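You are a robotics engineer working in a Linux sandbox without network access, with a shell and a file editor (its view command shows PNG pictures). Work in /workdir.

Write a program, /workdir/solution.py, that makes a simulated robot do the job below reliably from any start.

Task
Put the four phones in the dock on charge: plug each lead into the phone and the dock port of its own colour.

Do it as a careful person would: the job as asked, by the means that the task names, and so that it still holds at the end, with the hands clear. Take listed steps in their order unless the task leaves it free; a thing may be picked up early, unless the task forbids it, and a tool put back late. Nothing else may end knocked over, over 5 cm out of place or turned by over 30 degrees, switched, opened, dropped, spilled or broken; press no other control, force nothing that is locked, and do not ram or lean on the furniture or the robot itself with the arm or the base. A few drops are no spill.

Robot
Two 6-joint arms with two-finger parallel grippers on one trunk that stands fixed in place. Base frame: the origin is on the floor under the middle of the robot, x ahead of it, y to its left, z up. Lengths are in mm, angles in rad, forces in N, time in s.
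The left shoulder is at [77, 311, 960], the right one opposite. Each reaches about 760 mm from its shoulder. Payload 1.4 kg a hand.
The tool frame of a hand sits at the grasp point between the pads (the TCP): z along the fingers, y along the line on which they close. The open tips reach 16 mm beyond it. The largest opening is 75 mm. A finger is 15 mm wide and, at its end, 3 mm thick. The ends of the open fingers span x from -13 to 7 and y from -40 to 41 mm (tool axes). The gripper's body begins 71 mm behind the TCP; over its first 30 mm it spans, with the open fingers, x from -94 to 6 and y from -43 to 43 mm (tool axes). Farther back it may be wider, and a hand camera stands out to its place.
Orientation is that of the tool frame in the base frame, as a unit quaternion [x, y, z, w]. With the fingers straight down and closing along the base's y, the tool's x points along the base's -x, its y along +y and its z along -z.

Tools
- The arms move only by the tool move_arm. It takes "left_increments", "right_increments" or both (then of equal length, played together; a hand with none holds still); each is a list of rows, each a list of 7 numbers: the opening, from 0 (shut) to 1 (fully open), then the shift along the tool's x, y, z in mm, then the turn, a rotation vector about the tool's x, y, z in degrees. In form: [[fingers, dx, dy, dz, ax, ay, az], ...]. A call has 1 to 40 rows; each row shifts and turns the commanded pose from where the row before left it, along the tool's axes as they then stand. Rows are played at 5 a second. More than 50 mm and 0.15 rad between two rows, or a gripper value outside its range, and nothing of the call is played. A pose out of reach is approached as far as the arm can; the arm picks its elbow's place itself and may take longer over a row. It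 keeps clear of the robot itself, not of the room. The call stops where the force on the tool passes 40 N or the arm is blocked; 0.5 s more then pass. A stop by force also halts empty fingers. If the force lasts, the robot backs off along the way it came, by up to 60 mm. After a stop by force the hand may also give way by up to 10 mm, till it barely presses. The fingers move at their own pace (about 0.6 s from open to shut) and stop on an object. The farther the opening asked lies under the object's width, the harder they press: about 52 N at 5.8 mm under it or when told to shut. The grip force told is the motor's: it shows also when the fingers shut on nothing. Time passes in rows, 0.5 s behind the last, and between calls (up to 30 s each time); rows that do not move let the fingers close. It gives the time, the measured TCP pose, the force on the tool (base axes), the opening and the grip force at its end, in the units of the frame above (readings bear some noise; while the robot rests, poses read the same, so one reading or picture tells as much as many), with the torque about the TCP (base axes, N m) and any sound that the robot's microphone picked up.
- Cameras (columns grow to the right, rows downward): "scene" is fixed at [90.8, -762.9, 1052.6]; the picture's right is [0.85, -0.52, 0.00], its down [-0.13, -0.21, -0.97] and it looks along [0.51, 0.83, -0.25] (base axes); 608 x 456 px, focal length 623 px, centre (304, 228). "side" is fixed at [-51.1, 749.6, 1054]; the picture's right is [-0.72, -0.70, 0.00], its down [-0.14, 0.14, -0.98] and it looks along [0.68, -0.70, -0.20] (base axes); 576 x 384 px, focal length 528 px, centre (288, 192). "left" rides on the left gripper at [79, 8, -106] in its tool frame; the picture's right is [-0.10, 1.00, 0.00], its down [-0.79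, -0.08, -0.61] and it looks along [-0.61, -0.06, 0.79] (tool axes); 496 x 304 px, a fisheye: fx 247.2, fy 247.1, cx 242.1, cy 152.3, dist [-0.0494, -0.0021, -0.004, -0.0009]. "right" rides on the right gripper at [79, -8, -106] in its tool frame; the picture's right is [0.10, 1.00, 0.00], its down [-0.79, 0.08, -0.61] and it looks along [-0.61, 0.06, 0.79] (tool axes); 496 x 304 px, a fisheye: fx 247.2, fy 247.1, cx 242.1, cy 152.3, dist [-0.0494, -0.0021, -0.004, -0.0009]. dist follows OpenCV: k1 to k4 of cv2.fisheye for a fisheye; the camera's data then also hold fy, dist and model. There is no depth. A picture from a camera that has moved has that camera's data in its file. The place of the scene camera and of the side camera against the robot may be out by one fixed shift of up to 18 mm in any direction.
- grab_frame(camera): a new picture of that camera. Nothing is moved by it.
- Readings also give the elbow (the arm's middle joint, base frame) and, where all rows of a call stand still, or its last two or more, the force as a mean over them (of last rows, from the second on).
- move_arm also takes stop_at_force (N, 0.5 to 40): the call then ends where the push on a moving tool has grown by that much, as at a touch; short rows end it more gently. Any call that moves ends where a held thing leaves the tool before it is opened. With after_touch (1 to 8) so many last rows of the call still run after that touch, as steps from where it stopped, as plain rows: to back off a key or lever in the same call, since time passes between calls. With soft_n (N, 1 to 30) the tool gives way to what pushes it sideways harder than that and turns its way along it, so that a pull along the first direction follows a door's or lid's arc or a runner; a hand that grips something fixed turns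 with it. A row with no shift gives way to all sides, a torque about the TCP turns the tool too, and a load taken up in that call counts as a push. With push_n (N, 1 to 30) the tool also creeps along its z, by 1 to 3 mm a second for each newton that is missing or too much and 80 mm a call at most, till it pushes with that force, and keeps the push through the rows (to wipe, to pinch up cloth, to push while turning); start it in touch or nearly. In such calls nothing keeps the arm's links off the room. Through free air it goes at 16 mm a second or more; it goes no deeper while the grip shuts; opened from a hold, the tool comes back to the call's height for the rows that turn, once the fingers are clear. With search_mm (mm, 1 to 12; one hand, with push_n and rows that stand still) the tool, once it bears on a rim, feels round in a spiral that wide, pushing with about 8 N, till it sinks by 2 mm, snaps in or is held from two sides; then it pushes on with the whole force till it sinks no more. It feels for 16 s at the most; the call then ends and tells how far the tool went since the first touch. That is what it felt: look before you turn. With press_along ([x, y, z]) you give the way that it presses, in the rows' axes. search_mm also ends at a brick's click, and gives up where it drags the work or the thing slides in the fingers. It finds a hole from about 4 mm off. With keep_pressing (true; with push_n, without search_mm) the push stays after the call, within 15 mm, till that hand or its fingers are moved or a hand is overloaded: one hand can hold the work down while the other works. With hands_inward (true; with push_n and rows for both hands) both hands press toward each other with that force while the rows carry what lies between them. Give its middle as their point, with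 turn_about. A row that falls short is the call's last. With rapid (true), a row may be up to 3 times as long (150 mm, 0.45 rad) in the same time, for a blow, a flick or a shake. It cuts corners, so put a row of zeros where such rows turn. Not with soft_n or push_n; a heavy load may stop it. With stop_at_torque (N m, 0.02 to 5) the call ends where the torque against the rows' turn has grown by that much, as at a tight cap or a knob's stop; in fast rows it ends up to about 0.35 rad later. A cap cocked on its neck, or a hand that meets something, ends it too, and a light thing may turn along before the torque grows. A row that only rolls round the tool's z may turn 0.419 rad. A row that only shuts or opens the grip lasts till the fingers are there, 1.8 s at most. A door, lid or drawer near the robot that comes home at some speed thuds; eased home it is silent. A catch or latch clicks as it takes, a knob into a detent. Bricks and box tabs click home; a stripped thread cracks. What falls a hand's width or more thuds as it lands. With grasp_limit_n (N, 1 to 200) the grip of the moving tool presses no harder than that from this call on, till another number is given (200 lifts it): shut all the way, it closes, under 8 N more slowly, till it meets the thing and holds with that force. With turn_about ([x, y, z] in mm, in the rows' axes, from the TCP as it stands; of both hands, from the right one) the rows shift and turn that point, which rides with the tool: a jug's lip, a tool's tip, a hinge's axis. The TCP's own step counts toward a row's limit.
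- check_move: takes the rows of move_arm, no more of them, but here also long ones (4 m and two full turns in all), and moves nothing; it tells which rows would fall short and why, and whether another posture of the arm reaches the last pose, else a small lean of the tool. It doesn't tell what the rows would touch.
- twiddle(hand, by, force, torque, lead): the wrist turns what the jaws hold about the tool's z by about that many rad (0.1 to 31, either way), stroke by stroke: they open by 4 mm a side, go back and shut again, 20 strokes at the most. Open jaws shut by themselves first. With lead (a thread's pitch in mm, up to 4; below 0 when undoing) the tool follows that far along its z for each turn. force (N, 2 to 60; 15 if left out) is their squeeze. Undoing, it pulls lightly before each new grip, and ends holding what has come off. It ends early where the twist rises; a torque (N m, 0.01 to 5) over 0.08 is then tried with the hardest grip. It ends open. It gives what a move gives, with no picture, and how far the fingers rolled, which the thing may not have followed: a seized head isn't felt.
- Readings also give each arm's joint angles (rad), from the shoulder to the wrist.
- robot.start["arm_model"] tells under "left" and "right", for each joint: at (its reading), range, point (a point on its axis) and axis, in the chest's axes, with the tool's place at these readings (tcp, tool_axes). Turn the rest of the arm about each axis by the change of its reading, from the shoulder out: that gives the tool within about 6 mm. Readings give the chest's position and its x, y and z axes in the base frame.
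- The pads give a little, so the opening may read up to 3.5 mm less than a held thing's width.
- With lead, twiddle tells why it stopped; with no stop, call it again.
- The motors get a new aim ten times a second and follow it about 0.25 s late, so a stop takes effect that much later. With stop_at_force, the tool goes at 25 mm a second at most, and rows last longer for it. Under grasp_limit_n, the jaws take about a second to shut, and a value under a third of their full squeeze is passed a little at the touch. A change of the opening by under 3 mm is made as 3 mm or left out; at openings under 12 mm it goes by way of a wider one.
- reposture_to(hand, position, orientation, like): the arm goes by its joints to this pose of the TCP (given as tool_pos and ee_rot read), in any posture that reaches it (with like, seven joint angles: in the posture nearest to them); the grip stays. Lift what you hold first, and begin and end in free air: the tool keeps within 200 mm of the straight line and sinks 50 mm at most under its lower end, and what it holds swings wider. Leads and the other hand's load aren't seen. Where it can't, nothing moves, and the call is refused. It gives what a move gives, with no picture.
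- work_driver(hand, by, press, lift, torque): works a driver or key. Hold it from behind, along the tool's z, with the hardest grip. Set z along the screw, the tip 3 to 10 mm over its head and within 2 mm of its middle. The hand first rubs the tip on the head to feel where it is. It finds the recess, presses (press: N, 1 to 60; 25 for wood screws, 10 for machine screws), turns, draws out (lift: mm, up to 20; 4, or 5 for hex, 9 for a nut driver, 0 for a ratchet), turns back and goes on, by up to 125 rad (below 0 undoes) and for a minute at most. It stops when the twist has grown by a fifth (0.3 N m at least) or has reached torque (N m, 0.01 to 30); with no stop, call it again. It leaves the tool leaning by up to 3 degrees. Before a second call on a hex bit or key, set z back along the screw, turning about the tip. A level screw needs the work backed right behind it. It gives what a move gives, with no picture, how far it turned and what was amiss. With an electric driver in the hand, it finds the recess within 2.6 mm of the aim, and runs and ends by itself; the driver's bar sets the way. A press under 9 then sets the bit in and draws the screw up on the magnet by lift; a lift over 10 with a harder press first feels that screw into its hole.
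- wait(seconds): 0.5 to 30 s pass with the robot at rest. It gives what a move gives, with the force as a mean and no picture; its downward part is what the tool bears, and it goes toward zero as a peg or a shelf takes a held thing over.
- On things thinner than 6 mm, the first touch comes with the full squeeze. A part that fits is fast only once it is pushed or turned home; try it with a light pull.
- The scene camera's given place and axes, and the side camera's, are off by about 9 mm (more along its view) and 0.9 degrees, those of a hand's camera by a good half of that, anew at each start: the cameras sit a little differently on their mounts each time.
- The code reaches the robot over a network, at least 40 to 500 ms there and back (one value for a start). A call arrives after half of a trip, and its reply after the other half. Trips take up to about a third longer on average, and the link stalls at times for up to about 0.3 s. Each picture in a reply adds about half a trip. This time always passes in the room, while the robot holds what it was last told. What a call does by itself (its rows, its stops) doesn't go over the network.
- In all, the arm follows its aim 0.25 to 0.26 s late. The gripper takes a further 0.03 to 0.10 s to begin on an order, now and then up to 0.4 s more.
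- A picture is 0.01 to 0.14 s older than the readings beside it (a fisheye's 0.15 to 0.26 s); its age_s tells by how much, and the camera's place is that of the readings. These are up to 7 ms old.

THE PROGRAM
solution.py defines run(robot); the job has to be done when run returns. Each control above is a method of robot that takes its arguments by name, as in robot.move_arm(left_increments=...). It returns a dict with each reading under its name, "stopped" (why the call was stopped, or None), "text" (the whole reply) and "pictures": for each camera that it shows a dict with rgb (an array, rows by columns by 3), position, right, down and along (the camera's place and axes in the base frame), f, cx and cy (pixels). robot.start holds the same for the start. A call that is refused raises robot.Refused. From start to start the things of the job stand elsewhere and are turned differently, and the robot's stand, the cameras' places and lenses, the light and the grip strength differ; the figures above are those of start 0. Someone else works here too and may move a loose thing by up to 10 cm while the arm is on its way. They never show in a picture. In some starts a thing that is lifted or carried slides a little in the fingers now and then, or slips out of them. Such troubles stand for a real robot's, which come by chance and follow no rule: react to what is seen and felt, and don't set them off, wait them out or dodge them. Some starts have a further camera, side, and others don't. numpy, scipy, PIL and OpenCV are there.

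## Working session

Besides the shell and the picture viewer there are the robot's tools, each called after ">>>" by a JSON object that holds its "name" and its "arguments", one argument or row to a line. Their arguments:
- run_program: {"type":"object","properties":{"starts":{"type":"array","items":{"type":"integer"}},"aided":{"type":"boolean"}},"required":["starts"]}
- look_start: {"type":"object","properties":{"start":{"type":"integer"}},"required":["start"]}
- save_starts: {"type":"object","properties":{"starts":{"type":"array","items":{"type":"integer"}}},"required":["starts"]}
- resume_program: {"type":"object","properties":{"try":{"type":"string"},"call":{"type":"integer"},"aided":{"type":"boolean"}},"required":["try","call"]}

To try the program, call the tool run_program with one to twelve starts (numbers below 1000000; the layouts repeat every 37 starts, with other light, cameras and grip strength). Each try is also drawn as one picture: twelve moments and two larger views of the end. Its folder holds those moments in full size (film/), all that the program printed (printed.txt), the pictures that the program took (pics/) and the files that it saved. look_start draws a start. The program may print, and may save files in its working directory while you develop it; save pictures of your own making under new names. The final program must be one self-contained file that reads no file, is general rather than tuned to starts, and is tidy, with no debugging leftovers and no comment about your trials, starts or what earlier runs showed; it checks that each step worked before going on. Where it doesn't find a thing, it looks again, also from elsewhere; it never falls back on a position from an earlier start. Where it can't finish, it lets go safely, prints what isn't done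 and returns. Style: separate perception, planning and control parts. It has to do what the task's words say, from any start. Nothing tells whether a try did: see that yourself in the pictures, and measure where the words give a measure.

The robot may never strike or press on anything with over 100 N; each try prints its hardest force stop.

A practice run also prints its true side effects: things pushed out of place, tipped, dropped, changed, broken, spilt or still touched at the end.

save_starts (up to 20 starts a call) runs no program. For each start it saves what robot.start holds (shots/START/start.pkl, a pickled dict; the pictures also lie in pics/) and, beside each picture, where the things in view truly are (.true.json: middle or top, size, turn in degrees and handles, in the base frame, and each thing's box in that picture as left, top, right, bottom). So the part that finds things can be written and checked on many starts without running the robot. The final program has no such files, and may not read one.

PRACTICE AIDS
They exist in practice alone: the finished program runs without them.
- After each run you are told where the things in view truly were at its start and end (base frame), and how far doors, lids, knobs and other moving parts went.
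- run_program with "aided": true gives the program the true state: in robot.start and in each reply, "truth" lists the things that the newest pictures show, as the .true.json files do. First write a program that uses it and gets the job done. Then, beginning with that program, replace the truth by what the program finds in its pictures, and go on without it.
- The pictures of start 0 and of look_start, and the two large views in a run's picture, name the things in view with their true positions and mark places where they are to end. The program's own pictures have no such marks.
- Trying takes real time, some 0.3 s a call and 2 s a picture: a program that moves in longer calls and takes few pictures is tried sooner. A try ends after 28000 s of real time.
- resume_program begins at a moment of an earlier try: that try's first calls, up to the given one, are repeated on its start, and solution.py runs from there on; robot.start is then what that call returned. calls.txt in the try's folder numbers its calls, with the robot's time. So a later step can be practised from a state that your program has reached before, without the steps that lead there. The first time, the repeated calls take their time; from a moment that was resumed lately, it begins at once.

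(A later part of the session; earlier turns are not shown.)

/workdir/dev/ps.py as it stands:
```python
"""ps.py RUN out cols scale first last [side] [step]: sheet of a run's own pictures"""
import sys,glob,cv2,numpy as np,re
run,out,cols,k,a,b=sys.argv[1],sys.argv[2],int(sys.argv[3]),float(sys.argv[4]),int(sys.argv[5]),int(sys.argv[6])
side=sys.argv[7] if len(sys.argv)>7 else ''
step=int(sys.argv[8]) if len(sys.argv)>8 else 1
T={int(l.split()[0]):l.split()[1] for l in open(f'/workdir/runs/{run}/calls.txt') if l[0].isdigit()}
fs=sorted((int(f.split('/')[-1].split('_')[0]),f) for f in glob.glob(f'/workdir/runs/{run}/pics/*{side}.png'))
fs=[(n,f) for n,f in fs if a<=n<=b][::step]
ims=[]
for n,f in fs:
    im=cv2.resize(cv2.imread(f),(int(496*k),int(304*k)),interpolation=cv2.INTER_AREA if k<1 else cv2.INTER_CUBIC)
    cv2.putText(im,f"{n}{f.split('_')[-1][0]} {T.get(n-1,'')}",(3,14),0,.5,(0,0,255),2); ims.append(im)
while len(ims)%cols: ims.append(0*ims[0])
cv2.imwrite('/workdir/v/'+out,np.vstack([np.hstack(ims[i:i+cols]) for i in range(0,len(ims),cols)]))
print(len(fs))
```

```bash
cd /workdir; sed -n '151,$p' runs/070_start126/out.txt | grep -E "TROUBLE|!!|carry|seated|== conn|plan (shift|pull|hook|comb) .*\[|pop|located" | cut -c1-230 | head -42
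```

```text
   574 carry [array([126., 340., 130.]), array([ 30., 297., 322.]), array([ 30., 297., 297.]), array([ -2., 240., 258.]), array([-25., 178., 205.]), array([-38., 130., 130.]), array([-21., 123.,  72.]), array([-21., 123.,  33.])]
621 seated slim yellow -0.6 (1.0, 1.0) {'wide': (array([-19., 292.,   4.]), 45, 90), 'slim': (array([-15., 123.,  51.]), 0, 90)}
624 seated slim yellow -0.0 (0.65, 0.65) {'wide': (array([-19., 292.,   4.]), 45, 90), 'slim': (array([-15., 123.,  51.]), 0, 90)}
   642 carry [array([ -7., 302.,  72.]), array([-18., 205.,  72.]), array([-18., 205.,  22.])]
683 seated wide yellow 0.1 (1.0, 1.0) {'wide': (array([-15., 163.,  22.]), 0, 91), 'slim': (array([-15., 122.,  51.]), 0, 90)}
== connect 2 t 655
   692 plan shift wide fussy [ 197. -220.    2.  -44.  -18.    9.] 25.0 [ 194. -245.    2.  -28.  -18.    9.]
   723 plan shift wide fussy [ 184. -237.    0.  -60.  -18.    0.] 25.0 [ 175. -257.    0.  -25.  -18.    0.]
   761 plan shift wide  [ 162. -247.    0.  -49.  -18.    0.] 25.0 [ 162. -282.    0.  -49.  -18.    0.]
   806 plan shift wide  [ 160. -248.    0.  -43.  -18.    0.] 25.0 [ 160. -278.    0.  -43.  -18.    0.]
   812 plan shift wide  [ 164. -264.    0.  -49.  -18.    0.] 25.0 [ 164. -284.   -0.  -49.  -18.    0.]
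   851 plan shift wide  [ 160. -262.    0.  -59.  -18.    0.] 25.0 [ 159. -293.    0.  -55.  -18.    0.]
   902 carry [array([ 206., -291.,  130.]), array([ -15., -221.,  318.]), array([ -15., -221.,  294.]), array([ -23., -162.,  260.]), array([-32., -97., 205.]), array([-39., -48., 130.]), array([-21., -41.,  72.]), array([-21., -4
   !! 906 stopped in row 23 (right hand): the force on the tool passed its limit at 43 N (the readings are from after the stop); the commanded pose is now the measured one []
   !! 910 stopped in row 5 (right hand): the force on the tool passed its limit at 41 N (the readings are from after the stop); the commanded pose is now the measured one []
910 TROUBLE in touch_bench the right arm was held up
944 located left [291.   77.7 718.  -27.9   0.1  -0.1   1.    1.3   1.1  -0.7] [-0.1 -2.8 -2.7]
1056 located right [332.7 146.5 725.2 -28.4  -0.4   0.9  -1.    2.2  -0.2  -2.7] [ 3.3 -6.8 -3.6]
== connect 3 t 1090
1226 TROUBLE in sight_dock the dock is not where it was
1230 TROUBLE in sight_dock the dock is not where it was
1234 TROUBLE in sight_dock the dock is not where it was
1289 TROUBLE in sight_dock the dock is not where it was
1292 seated wide orange None (0.68, 0.68) {'wide': (array([ 284., -234.,    4.]), -1, 90), 'slim': (array([ 283., -276.,    4.]), -1, 90)}
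1295 seated wide orange None (1.0, 1.0) {'wide': (array([ 284., -234.,    4.]), -1, 90), 'slim': (array([ 283., -276.,    4.]), -1, 90)}
1320 seated slim yellow None (1.0, 1.0) {'wide': (array([-13., 164.,  22.]), 0, 90), 'slim': (array([-13., 124.,  51.]), 0, 91)}
1323 seated slim yellow None (0.82, 0.82) {'wide': (array([-13., 164.,  22.]), 0, 90), 'slim': (array([-13., 124.,  51.]), 0, 91)}
1326 seated slim yellow None (1.0, 1.0) {'wide': (array([-13., 164.,  22.]), 0, 90), 'slim': (array([-13., 124.,  51.]), 0, 91)}
1351 seated wide yellow None (1.0, 1.0) {'wide': (array([-13., 164.,  22.]), 0, 90), 'slim': (array([-13., 124.,  51.]), 0, 91)}
1354 seated wide yellow None (0.68, 0.68) {'wide': (array([-13., 164.,  22.]), 0, 90), 'slim': (array([-13., 124.,  51.]), 0, 91)}
1357 seated wide yellow None (0.8, 0.9) {'wide': (array([-13., 164.,  22.]), 0, 90), 'slim': (array([-13., 124.,  51.]), 0, 91)}
== connect 1 t 1169
== connect 0 t 1210
   1474 plan comb [array([-52.,  93.,   0.,   0., -30.,   0.]), array([-52., 220.,   0.,   0., -30.,   0.]), array([ 20., 423.,   0.,   0., -30.,   0.])]
       1505 heard: pop, pop
1535 TROUBLE in sight_dock the dock is not where it was
1539 TROUBLE in sight_dock the dock is not where it was
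1542 seated slim orange None (0.0, 0.0) {'wide': (array([ 284., -234.,    4.]), -1, 90), 'slim': (array([ 283., -276.,    4.]), -1, 90)}
== connect 2 t 1317
== connect 3 t 1359
== connect 1 t 1399
1931 TROUBLE in close_on the grip closed to 0.0 mm on the wide plug
```

```bash
cd /workdir; grep -B32 -A14 "^176 TROUBLE" runs/070_start131/out.txt | grep -v "tip" | cut -c1-260; grep -E "lies over|plan lift|under dock" runs/070_start131/out.txt
```

```text
   85 touch [142.8 271.4  -3.3 -12.6 -29.8  -0.2] aim [142.7 271.2] [-7.7  0.2  5.9]
     look 86 left [143. 271.  -3. -13. -30.  -0.] [0. 0. 0. 0. 0. 0.] None
   90 touch [146.  271.8   3.1 -12.  -30.1  -0.1] aim [145.5 272.1] [ 0.9 -0.8  0.9]
     look 91 left [146. 272.   3. -12. -30.  -0.] [0. 0. 0. 0. 0. 0.] None
   100 touch [133.2 275.5  -3.2 -12.9 -29.8   0. ] aim [133.8 275.1] [-9.   1.   8.6]
     look 101 left [133. 276.  -3. -13. -30.   0.] [0. 0. 0. 0. 0. 0.] None
102 picked slim w 11.7 [12.1 -0.9 -0.2] (1.0, 1.0)
   103 carry [array([164., 267., 130.]), array([-14., 221., 317.]), array([-15., 221., 293.]), array([-23., 162., 259.]), array([-32.,  97., 205.]), array([-39.,  48., 130.]), array([-21.,  41.,  72.]), array([-21.,  41.,  33.])]
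113 hold [  63.7 -164.4   46.1   14.4  -20.9    0.5] [-0.5  0.3 27.3]
   114 in hand [0.1 0.3 0. ] (array([-30.,  42.,  36.]), 0, 90)
   119 lined up [-1.5 -0.1  0.1 -0.1  0.   0.2] (262, 0.95) [-3.   1.9  0.9] (array([-21.,  41.,  51.]), -1, 91)
       130 heard: snap
   131 pushed True [-4.5  2.3  4.5] (array([-13.,  42.,  50.]), -1, 92)
143 seated slim purple 0.2 (0.83, 0.94) {'wide': (array([-22., 253.,   5.]), 53, 88), 'slim': (array([-13.,  41.,  51.]), 0, 91)}
frozen job143 at call 143
   146 plugs purple [('wide', array([-13., 264.,   5.,  53.]), 0.95, 308)]
   146 plan grip wide fussy None
   147 plan shift wide fussy None
   150 plan pull wide fussy None
   151 grip [-26. 246.   0.  53. -30.  -0.] 30.0
   153 plugs purple [('wide', array([-11., 265.,   4.,  52.]), 0.9, 179)]
   161 touch [-25.  246.7   0.9  51.7 -30.6   0.6] aim [-25.8 245.4] [-2.7  0.5  5.6]
163 picked wide w 15.1 [-0.5 -1.2  0.5] (1.0, 1.0)
   164 carry [array([ -8., 262.,  72.]), array([-23., 123.,  72.]), array([-23., 123.,  22.])]
   !! 166 stopped in row 1 (left hand): the force on the tool passed its limit at 40 N (the readings are from after the stop); the commanded pose is now the measured one []
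   174 touch [-61.8 155.9   0.7  55.1 -31.1   0.1] aim [-62.3 154.4] [-1.2 -0.9  7.5]
176 put down [-62.3 154.4   0.   54.9 -30.5   0.1]
176 TROUBLE in advance the left arm was held up
-- recover
frozen job187 at call 187
   190 plugs purple [('wide', array([-49., 171.,   5.,  50.]), 0.96, 265)]
   191 grip [-63. 154.   0.  50. -30.  -0.] 30.0
   193 plugs purple [('wide', array([-47., 174.,   4.,  50.]), 0.51, 179)]
   201 touch [-62.  155.1   1.4  49.9 -30.4  -0.1] aim [-62.4 155.6] [ 0.3 -0.1  4.6]
203 picked wide w 14.8 [-1.8 -1.1  0.4] (0.97, 1.0)
   204 carry [array([-48., 171.,  72.]), array([-23., 123.,  72.]), array([-23., 123.,  22.])]
212 hold [ 63.7 -84.   45.6  23.1 -20.3   0.1] [ 0.3 -0.2 25.8]
   213 in hand [-0.2 -0.3  0. ] (array([-37., 124.,  22.]), 0, 91)
   218 lined up [-1.6  0.4 -0.3  0.  -0.   0.2] (154, 0.96) [-4.3  2.9  2. ] (array([-24.,  82.,  22.]), 0, 90)
48 under dock [-79.8  51.5]
62 under dock [-inf   0.]
```

```bash
cd /workdir; sed -n 10,60p runs/070_start125/out.txt | grep -v "check \|located\|  look" | cut -c1-260; sed -n 10,30p runs/070_start132/out.txt | grep -v "check \|located\|  look" | cut -c1-200;  sed -n 5,16p runs/070_start133/out.txt | grep -v "located\|  look" | cut -c1-200
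```

```text
   56 plugs green [('slim', array([ 214., -213.,    4.,    6.]), 0.76, 374)]
   59 plugs green [('wide', array([ 209., -171.,    4.,    7.]), 0.89, 325), ('slim', array([ 213., -213.,    4.,    7.]), 0.89, 321)]
59 under dock [  6.7 143.8]
   !! 92 stopped in row 4 (right hand): the held thing left the tool; the commanded pose is now the measured one []
93 TROUBLE in lift_dock the right arm was held up
-- recover
124 TROUBLE in lift_dock the fingers missed the dock's wall
-- recover
153 TROUBLE in lift_dock the fingers missed the dock's wall
-- recover
179 room 10
200 pushed dock [449.0, 156.0, 748.0]
248 room 0
== connect 1 t 237
frozen job314 at call 314
314 takers llllrrrr
frozen job314 at call 314
   317 plugs purple [('slim', array([161., 269.,   4.,  -4.]), 0.85, 333), ('wide', array([162., 311.,   4.,   0.]), 0.93, 334)]
   318 grip [142. 270.   0.  -4. -30.   0.] 27.0
   320 plugs purple [('slim', array([165., 268.,   4.,  -2.]), 0.91, 175), ('wide', array([167., 312.,   3.,  -1.]), 0.75, 179)]
   326 touch [142.8 268.2   1.4  -2.  -29.7   0.1] aim [143.2 268.9] [-0.8  0.3  7.9]
328 picked slim w 11.8 [ 0.1 -0.9 -0.3] (0.91, 0.91)
   329 carry [array([163., 268., 130.]), array([  2., 221., 323.]), array([  3., 221., 297.]), array([-23., 162., 258.]), array([-32.,  97., 205.]), array([-39.,  48., 130.]), array([-21.,  41.,  72.]), array([-21.,  41.,  33.])]
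341 hold [  67.3 -166.9   49.    -0.2   -9.1   -0.7] [ 2.2  0.6 25. ]
   342 in hand [-0.2 -0.5  0. ] (array([-35.,  41.,  32.]), -1, 90)
   348 lined up [-2.   0.2 -0.3 -0.1  0.   0.2] (259, 0.92) [ 0.  -0.5 -1.5] (array([-23.,  41.,  51.]), -1, 90)
       350 tip~ [-0.9  0.6 -0.3] F [-2.7  0.   3.1]
       352 tip~ [-0.5  0.4 -0.3] F [-3.3 -0.5  4.1]
       354 tip [ 1.3  0.5  0.4 -0.1  0.4  0.1] F [-7.7  0.7  0.5] (array([-20.,  42.,  52.]), -1, 89)
       356 tip [ 2.1  0.3  0.1 -0.1  0.9  0. ] F [-11.3  -0.7  -2.2] (array([-19.,  42.,  51.]), -1, 89)
       358 tip [ 3.   0.1  0.6 -0.1  0.8  0.2] F [-12.8  -2.   -3.1] (array([-18.,  42.,  52.]), -1, 89)
   56 plugs green [('slim', array([ 245., -214.,    4.,   10.]), 0.85, 401)]
   59 plugs green [('wide', array([ 238., -173.,    4.,    9.]), 0.91, 350), ('slim', array([ 245., -214.,    4.,    8.]), 0.95, 348)]
59 under dock [  4.2 113.8]
59 TROUBLE in lift_dock the dock's corner is out of reach
-- recover
66 TROUBLE in lift_dock the dock's corner is out of reach
-- recover
71 TROUBLE in lift_dock the dock's corner is out of reach
-- recover
84 room 0
== connect 1 t 126
frozen job150 at call 150
150 takers llllrrrr
frozen job150 at call 150
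   153 plugs purple [('wide', array([ 91., 275.,   4.,   9.]), 0.8, 300), ('slim', array([ 99., 234.,   4.,   7.]), 0.7, 309)]
   154 grip [ 80. 232.   0.   7. -30.   0.] 27.0
   156 plugs purple [('slim', array([101., 236.,   4.,  10.]), 0.59, 180), ('wide', array([ 93., 279.,   4.,  12.]), 0.88, 180)]
   164 touch [ 80.6 233.    2.7  10.5 -30.   -0.1] aim [ 80.2 232.6] [-3.4  0.2  2.3]
166 picked slim w 11.9 [-1.7 -1.1  0.2] (0.68, 0.68)
frozen job042 at call 42
   45 plugs yellow [('slim', array([ 86., 352.,   3.,  12.]), 0.78, 302), ('wide', array([ 79., 395.,   4.,  13.]), 0.65, 310)]
   48 plugs purple [('wide', array([135., 281.,   4.,  25.]), 0.71, 321), ('slim', array([155., 244.,   4.,  26.]), 0.71, 337)]
48 under dock [35.4 25.3]
48 TROUBLE in push_dock there is no room to push the dock
-- recover
frozen job055 at call 55
   58 plugs orange [('slim', array([ 160., -339.,    4.,   21.]), 0.94, 337)]
   61 plugs green [('wide', array([  99., -222.,    4.,  -10.]), 0.85, 307), ('slim', array([  91., -263.,    4.,  -10.]), 0.89, 297)]
61 under dock [-14.4   2.6]
71 room 0
== connect 1 t 72
```

```bash
cd /workdir/dev; ls ../runs/070_start131/pics/*.png | xargs -n1 basename | tr '\n' ' ' | cut -c1-900; python3 ps.py 070_start131 a.png 4 0.75 44 200 left
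```

```text
000_left.png 000_right.png 000_scene.png 000_side.png 005_left.png 009_left.png 013_left.png 016_left.png 020_left.png 023_left.png 029_right.png 033_right.png 037_right.png 040_right.png 044_right.png 047_right.png 053_left.png 057_left.png 063_right.png 066_right.png 070_right.png 074_right.png 088_left.png 092_left.png 101_left.png 107_left.png 119_left.png 131_right.png 136_left.png 139_left.png 141_left.png 148_left.png 150_left.png 153_left.png 169_left.png 172_left.png 179_left.png 189_left.png 215_left.png 220_left.png 224_left.png 233_left.png 240_right.png 246_left.png 249_left.png 251_left.png 259_left.png 261_left.png 276_left.png 279_left.png 282_left.png 286_left.png 289_left.png 292_left.png 295_left.png 298_left.png 302_left.png 305_left.png 308_left.png 311_left.png 315_left.png 320_right.png 323_right.png 332_right.png 342_left.png 346_right.png 349_right.png 352_right.
17
```

View /workdir/v/a.png

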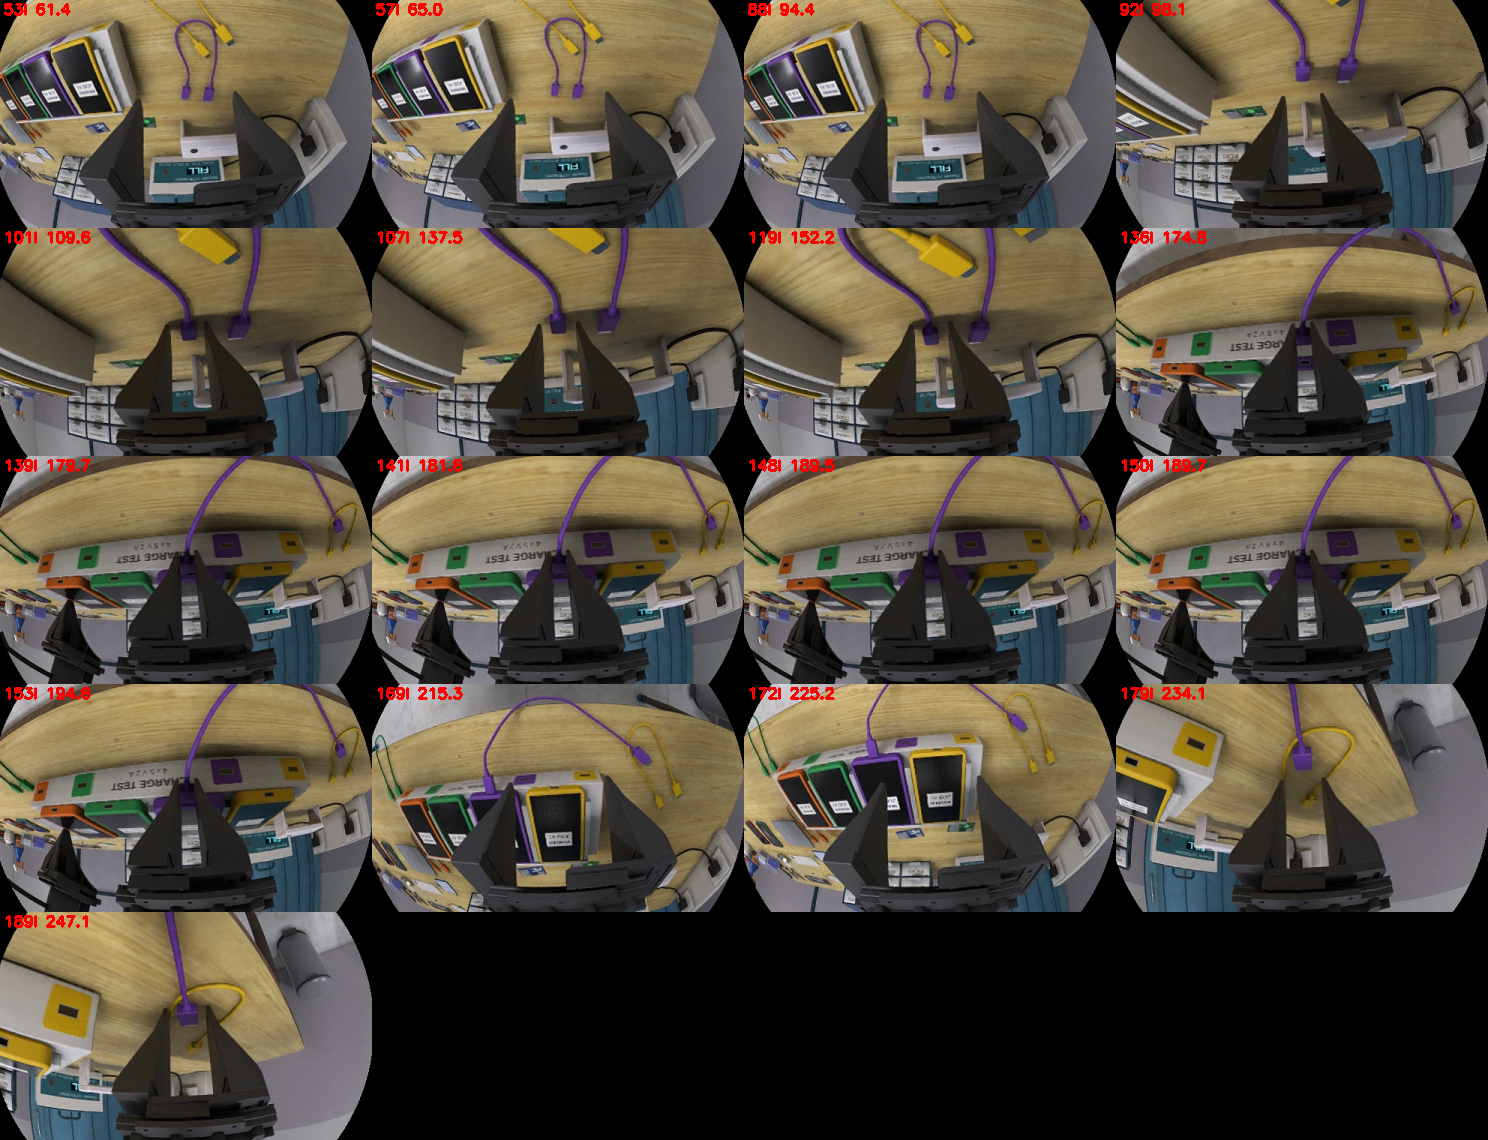

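```bash
cd /workdir/dev; sed -n '163,178p' ../runs/070_start131/calls.txt; python3 - <<'E'
import cv2,glob,numpy as np
R='../runs/070_start131/'
a=[cv2.resize(cv2.imread(R+'pics/%s_left.png'%n),None,fx=1.3,fy=1.3,interpolation=cv2.INTER_CUBIC) for n in ('189','215','220','224')]
cv2.imwrite('../v/a.png',np.vstack([np.hstack(a[:2]),np.hstack(a[2:])]))
print(sorted(glob.glob(R+'film/*')))
E
```

```text
163 205.2 s move_arm
164 205.3 s check_move
165 214.0 s move_arm
166 215.1 s move_arm
167 215.2 s check_move
168 215.3 s check_move
169 222.3 s move_arm
170 224.2 s move_arm
171 225.2 s move_arm
172 226.2 s move_arm
173 227.2 s move_arm
174 228.2 s move_arm
175 230.0 s move_arm
176 232.0 s move_arm
177 232.1 s check_move
178 234.1 s move_arm
['../runs/070_start131/film/00_0s.png', '../runs/070_start131/film/01_38s.png', '../runs/070_start131/film/02_73s.png', '../runs/070_start131/film/03_96s.png', '../runs/070_start131/film/04_145s.png', '../runs/070_start131/film/05_214s.png', '../runs/070_start131/film/06_297s.png', '../runs/070_start131/film/07_421s.png', '../runs/070_start131/film/08_588s.png', '../runs/070_start131/film/09_699s.png', '../runs/070_start131/film/10_819s.png', '../runs/070_start131/film/11_946s.png']
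```

View /workdir/v/a.png

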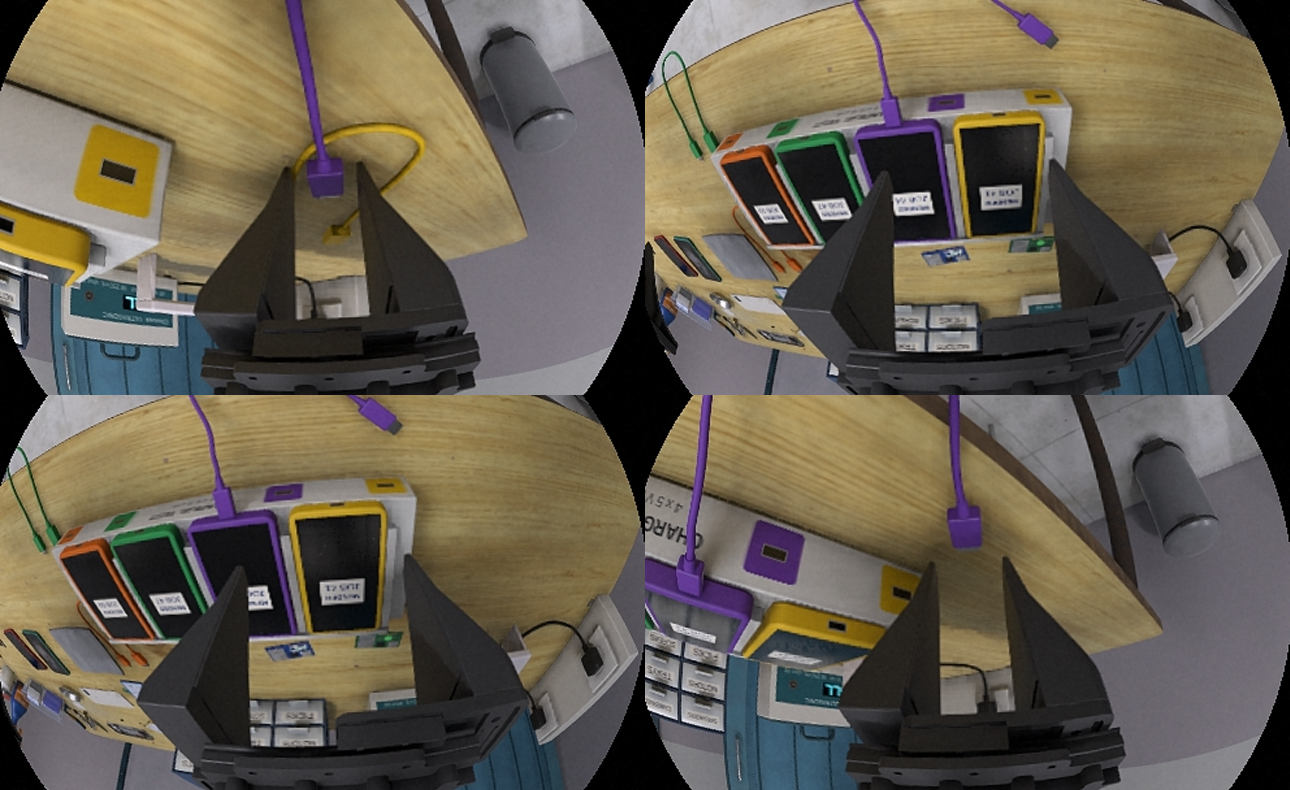

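```bash
cd /workdir; cat > solution.py <<'E'
import numpy as np
from scipy.spatial.transform import Rotation as R
def run(robot):
    r=robot.start
    robot.grab_frame(camera='left')
    for d in ([0,0,12],[0,0,25],[0,0,35],[-5,-50,0],[-5,-50,0]):
        v=R.from_quat(r['left_ee_rot']).inv().apply(d)/4
        r=robot.move_arm(left_increments=[[0,*v,0,0,0]]*4+[[0]*7])
        print(r['stopped'],r['left_tool_pos'],r['left_force'],r['left_gripper_width'])
        robot.grab_frame(camera='left')
E
```

```text
(no output)
```

>>> {"name": "resume_program", "arguments": {
  "try": "070_start131",
  "call": 164
}}

```text
start 131: the program ran to its end; ended at 214 s after 11 calls; force stops 0; side effects: ch purple lead a is still touched; picture: runs/071_start131/film.png
truly, at the start (base frame, mm): yellow lead middle [476.0, 276.0, 722.0]; wide yellow plug middle [533.0, 343.0, 724.0], turned -54.0 degrees; slim yellow plug middle [558.0, 309.0, 724.0], turned -54.0 degrees; purple lead middle [564.0, 304.0, 723.0]; wide purple plug middle [652.0, 321.0, 724.0], turned -101.0 degrees; slim purple plug middle [644.0, 280.0, 724.0], turned -101.0 degrees; green lead middle [421.0, -237.0, 722.0]; wide green plug middle [505.0, -211.0, 724.0], turned -86.0 degrees; slim green plug middle [508.0, -253.0, 724.0], turned -86.0 degrees; orange lead middle [674.0, -230.0, 722.0]; wide orange plug middle [755.0, -194.0, 724.0], turned -80.0 degrees; slim orange plug middle [762.0, -235.0, 724.0], turned -80.0 degrees; yellow phone middle [565.0, 129.0, 771.0], turned -89.0 degrees; purple phone middle [567.0, 47.0, 771.0], turned -89.0 degrees; green phone middle [569.0, -35.0, 771.0], turned -89.0 degrees; charging dock middle [571.0, 6.0, 748.0], turned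 -89.0 degrees
truly, at the end (base frame, mm): yellow lead middle [476.0, 273.0, 722.0]; wide yellow plug middle [532.0, 341.0, 724.0], turned -49.0 degrees; slim yellow plug middle [556.0, 309.0, 724.0], turned -57.0 degrees; purple lead middle [405.0, 75.0, 757.0]; wide purple plug middle [463.0, 158.0, 793.0], turned -37.0 degrees; slim purple plug middle [485.0, 46.0, 771.0], turned -89.0 degrees; green lead middle [421.0, -237.0, 722.0]; wide green plug middle [505.0, -211.0, 724.0], turned -86.0 degrees; slim green plug middle [508.0, -253.0, 724.0], turned -86.0 degrees; orange lead middle [674.0, -230.0, 722.0]; wide orange plug middle [755.0, -194.0, 724.0], turned -80.0 degrees; slim orange plug middle [762.0, -235.0, 724.0], turned -80.0 degrees; yellow phone middle [565.0, 129.0, 771.0], turned -89.0 degrees; purple phone middle [567.0, 48.0, 771.0], turned -89.0 degrees; charging dock middle [571.0, 6.0, 748.0], turned -89.0 degrees; orange phone middle [570.0, -117.0, 771.0], turned -89.0 degrees
truly, parts that move: curing lamp key slides from 0 (shut) to 2 (open) mm: -0 at the start, -0 to -0 on the way, -0 at the end
None [468.5, 249.3, 743.6] [2.0, -0.7, -1.7] 14.8
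None [468.5, 249.4, 768.4] [-0.8, 0.4, -1.7] 14.8
None [468.7, 249.2, 803.5] [1.0, 0.2, -1.4] 14.8
None [463.3, 198.3, 805.1] [-2.1, 1.4, 0.4] 14.8
None [458.2, 149.1, 804.8] [-2.2, 1.6, 0.6] 14.8
```

```bash
cd /workdir; python3 - <<'E'
import cv2,glob,numpy as np
fs=sorted(glob.glob('runs/071_start131/pics/*left.png'))[-6:]
a=[cv2.imread(f) for f in fs]
cv2.imwrite('v/a.png',np.vstack([np.hstack(a[:3]),np.hstack(a[3:])]))
E
```

```text
(no output)
```

View /workdir/v/a.png

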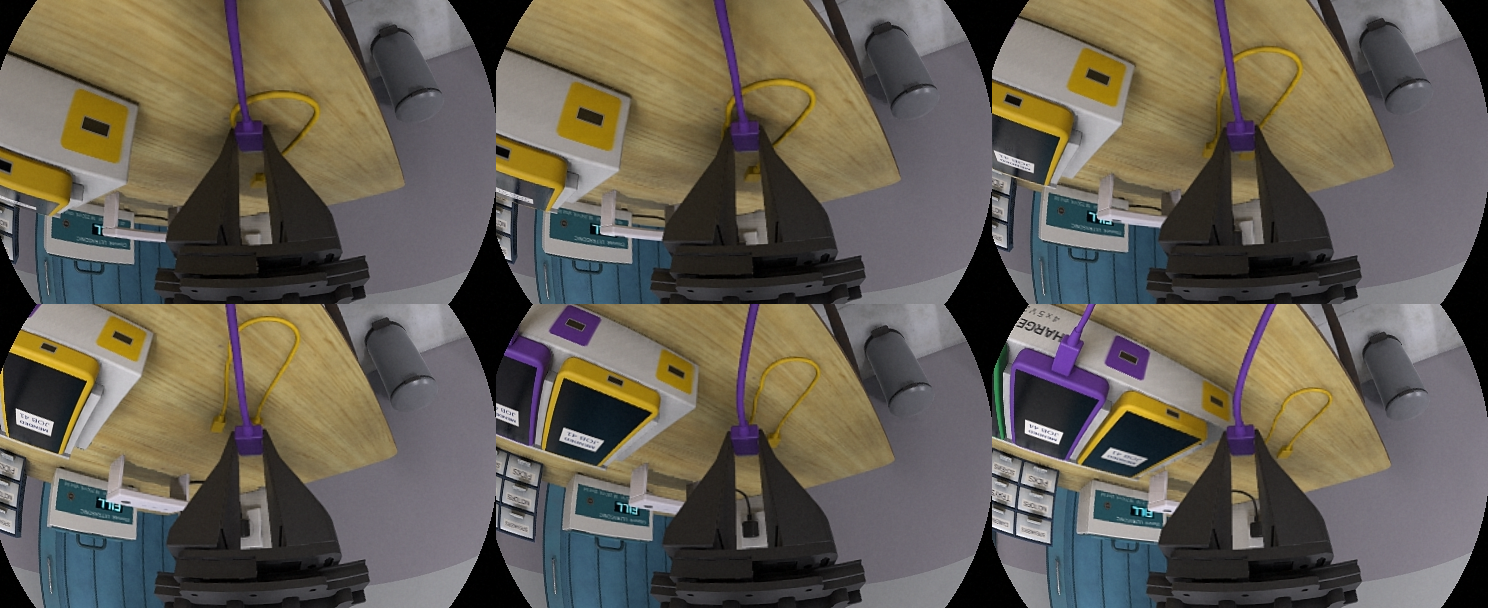

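```bash
cd /workdir; cat > solution.py <<'E'
def run(robot):
    print(robot.start['text'][:700])
    for c in ('left','scene','side'): robot.grab_frame(camera=c)
E
```

```text
(no output)
```

>>> {"name": "resume_program", "arguments": {
  "try": "070_start131",
  "call": 166
}}

```text
start 131: the program ran to its end; ended at 216 s after 3 calls; force stops 1, the hardest at 40 N; side effects: ch yellow lead c on the floor; ch yellow lead a is still touched; ch purple lead a is still touched; picture: runs/072_start131/film.png
truly, at the start (base frame, mm): yellow lead middle [476.0, 276.0, 722.0]; wide yellow plug middle [533.0, 343.0, 724.0], turned -54.0 degrees; slim yellow plug middle [558.0, 309.0, 724.0], turned -54.0 degrees; purple lead middle [564.0, 304.0, 723.0]; wide purple plug middle [652.0, 321.0, 724.0], turned -101.0 degrees; slim purple plug middle [644.0, 280.0, 724.0], turned -101.0 degrees; green lead middle [421.0, -237.0, 722.0]; wide green plug middle [505.0, -211.0, 724.0], turned -86.0 degrees; slim green plug middle [508.0, -253.0, 724.0], turned -86.0 degrees; orange lead middle [674.0, -230.0, 722.0]; wide orange plug middle [755.0, -194.0, 724.0], turned -80.0 degrees; slim orange plug middle [762.0, -235.0, 724.0], turned -80.0 degrees; yellow phone middle [565.0, 129.0, 771.0], turned -89.0 degrees; purple phone middle [567.0, 47.0, 771.0], turned -89.0 degrees; green phone middle [569.0, -35.0, 771.0], turned -89.0 degrees; charging dock middle [571.0, 6.0, 748.0], turned -89.0 degrees
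truly, at the end (base frame, mm): yellow lead middle [175.0, 99.0, 89.0]; wide yellow plug middle [124.0, 14.0, 148.0], turned 143.0 degrees; slim yellow plug middle [236.0, 132.0, 17.0], turned 55.0 degrees; purple lead middle [397.0, 73.0, 735.0]; wide purple plug middle [464.0, 130.0, 742.0], turned -87.0 degrees; slim purple plug middle [485.0, 46.0, 771.0], turned -89.0 degrees; green lead middle [421.0, -237.0, 722.0]; wide green plug middle [505.0, -211.0, 724.0], turned -86.0 degrees; slim green plug middle [508.0, -253.0, 724.0], turned -86.0 degrees; orange lead middle [674.0, -230.0, 722.0]; wide orange plug middle [755.0, -194.0, 724.0], turned -80.0 degrees; slim orange plug middle [762.0, -235.0, 724.0], turned -80.0 degrees; yellow phone middle [565.0, 129.0, 771.0], turned -89.0 degrees; purple phone middle [567.0, 48.0, 771.0], turned -89.0 degrees; charging dock middle [571.0, 6.0, 748.0], turned -89.0 degrees; green phone middle [569.0, -35.0, 771.0], turned -89.0 degrees
clock: 215.1
left_tool_pos: [454.1, 126.6, 754.4]
left_ee_rot: [-0.031, 0.963, 0.006, 0.268]
left_force: [2.4, -1.1, -3.0]
left_mean force: [0.9, 1.26, 1.49]
left_ft_torque: [0.03, -0.08, 0.03]
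left_gripper_width: 14.8
left_grasp_force: 55.3
left_joint angles: [0.469, 0.656, 0.0, 1.972, 0.031, 1.833, 0.469]
left_elbow: [221.1, 218.1, 1168.9]
right_tool_pos: [533.0, -292.7, 888.0]
right_ee_rot: [-0.062, 0.992, -0.006, 0.106]
right_force: [1.2, 0.1, 0.1]
right_mean force: [-0.84, -0.22, 0.02]
right_ft_torque: [0.0, 0.01, 0.01]
right_gripper_width: 74.9
right_grasp_force: 0.1
right_joint angles: [0.026, 0.819, 0.0, 1.026, 1.084, 1.574, -0.099]
right_elbow: [272.9, -294.1, 1140.0]
left joints al
```

```bash
cd /workdir; python3 - <<'E'
import cv2,glob,numpy as np
fs=sorted(glob.glob('runs/072_start131/pics/*.png'))[-3:]
ims=[cv2.imread(f) for f in fs]; print(fs)
H=max(i.shape[0] for i in ims)
cv2.imwrite('v/a.png',np.hstack([cv2.copyMakeBorder(i,0,H-i.shape[0],0,0,0) for i in ims]))
E
```

```text
['runs/072_start131/pics/196_left.png', 'runs/072_start131/pics/197_scene.png', 'runs/072_start131/pics/198_side.png']
```

View /workdir/v/a.png

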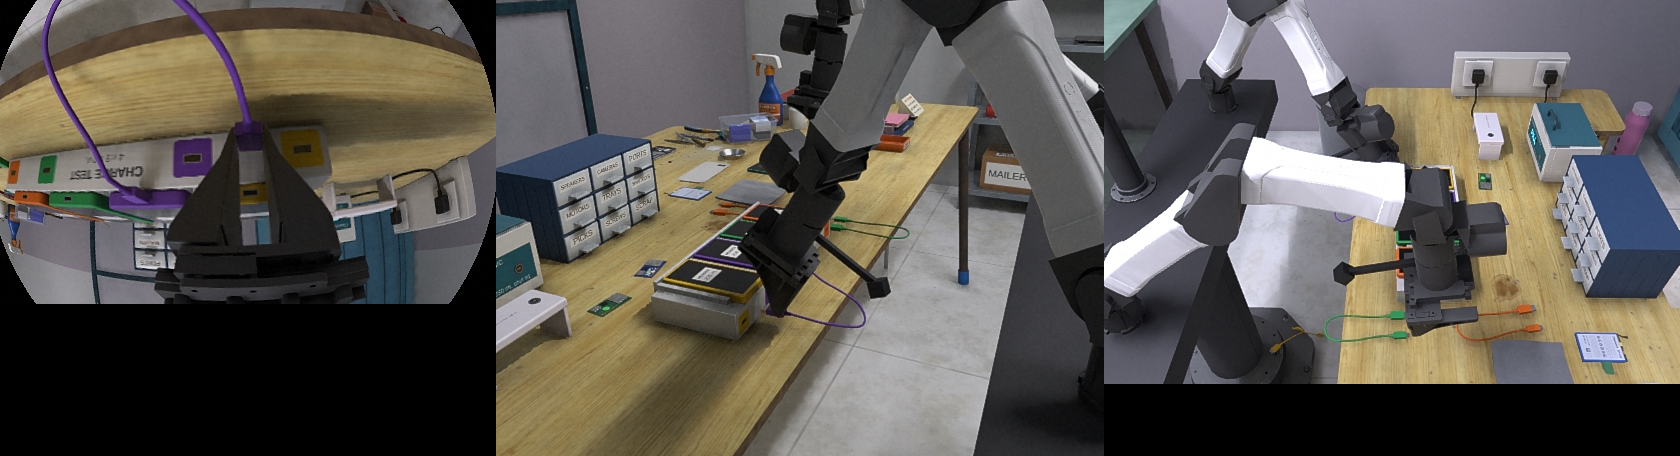

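```bash
cd /workdir; python3 - <<'E'
import re,glob
for run in sorted(glob.glob('runs/06[78]_start*')+glob.glob('runs/070_start*')):
    t=open(run+'/out.txt').read(); out=[]
    for m in re.finditer(r"seated (\w+) (\w+) [-\d.]+ .*?\{'wide': \(array\(\[(.*?)\]\), (-?\d+), (\d+)\), 'slim': \(array\(\[(.*?)\]\), (-?\d+), (\d+)\)\}\n(.*?)(?=\n\d+ picked|\Z)",t,re.S):
        sh,c=m[1],m[2]
        p,h,tl=(m[3],m[4],m[5]) if sh=='slim' else (m[6],m[7],m[8])
        p=[int(float(v)) for v in p.split(',')]
        if p[2]>19 and abs(p[1])<170 or any(o.startswith(c[0]) for o in out): continue
        out.append(f"{c[0]}{sh[0]}({p[0]},{p[1]},{p[2]},{h}{'' if abs(int(tl)-90)<6 else ' t'+tl}){'*' if 'fussy None' in m[9].split('== conn')[0] else ''}")
    print(run[14:],int(run[14:])%37,*out)
E
```

```text
66 29 ps(-28,223,4,52) ys(-16,291,4,45) gw(-25,-269,4,-50) ow(-18,-349,4,-47)
75 1 ps(-27,220,4,50) ys(-20,291,4,45) gw(-53,-265,4,-54) ow(-27,-347,4,-49)
76 2 ps(-22,227,4,50) ys(-1,313,4,43) gw(0,-305,7,-58 t96)* ow(24,-343,4,-80)
78 4 ps(-22,254,5,57)* ys(-17,293,4,45) gw(-3,-268,4,-45) ow(-27,-327,5,-45)
111 0 ps(-36,219,4,53) ys(-20,290,4,46) gw(-15,-275,4,-49) ow(-15,-355,4,-47)
112 1 ps(-31,217,4,52) ys(-16,291,4,45) gw(-30,-271,4,-51) ow(-24,-349,4,-49)
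113 2 ps(-22,225,4,50) ys(-13,305,4,47) gw(6,-314,6,-59 t80)* ow(28,-344,4,-80)
114 3 ps(-29,220,4,52) ys(-19,291,4,45) gw(15,-321,8,-58 t80) ow(-21,-348,4,-47)
115 4 ps(-25,252,5,56)* ys(-22,291,4,45) gw(-26,-273,4,-49) ow(-28,-326,5,-44)
116 5 ps(-28,219,4,51) ys(-18,291,4,46) gw(-29,-270,4,-48) ow(-21,-348,4,-47)
117 6 ps(-33,221,4,52) ys(-18,292,4,45) gw(-32,-266,4,-50) ow(13,-354,4,-59)
118 7 ps(-31,223,4,52) ys(-14,294,4,44) gw(-29,-261,4,-47) ow(-22,-342,4,-46)
119 8 ps(-32,216,4,49) ys(-17,293,4,45) gw(-29,-265,4,-50) ow(-20,-351,4,-47)
120 9 ps(-25,221,4,51)
121 10 ps(-27,224,4,52) ys(-12,295,4,45) gw(-11,-302,5,-54) ow(-16,-345,4,-47)
122 11 ps(-32,223,4,52) ys(-15,295,4,44) gw(22,-284,5,-30)* ow(-9,-350,4,-46)
120 9 ps(-26,223,4,52) ys(-10,295,4,44) gw(-2,-310,10,-63 t80) ow(-19,-348,4,-48)
123 12 ps(-33,219,4,52) ys(-16,291,4,44) gw(-26,-271,4,-50) ow(-19,-349,4,-47)
124 13 ps(-9,271,8,70 t78)* ys(-22,292,4,46) gw(-34,-271,4,-52) ow(-16,-351,4,-46)
125 14 ps(-30,220,4,51) ys(-18,293,4,45) gs(-14,-277,4,-89)* ow(-18,-351,4,-48)
126 15 ps(-7,285,18,73 t47) ys(-19,292,4,45)
127 16 ps(-28,225,4,52) ys(-2,285,4,38) gw(-31,-273,4,-51) ow(-29,-357,4,-52)
128 17 ps(-33,221,4,48) ys(-9,297,4,44) gw(-35,-266,4,-52) ow(-26,-344,4,-48)
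129 18 ps(-32,221,4,52) ys(-17,293,4,45) gw(-20,-268,4,-48) ow(-24,-351,4,-49)
130 19 ps(-31,219,4,51) ys(-10,293,4,44) gw(5,-314,7,-61)* ow(-24,-352,4,-48)
131 20 ps(-22,253,5,53)* gw(-32,-271,4,-51) ow(-11,-349,4,-45)
132 21 ps(-29,223,4,52) ys(-19,293,4,47) gw(6,-296,4,85) ow(-21,-349,4,-48)
133 22 ps(-24,211,4,58) ys(-17,295,4,45) gw(-26,-275,4,-49) ow(-18,-353,4,-45)
```

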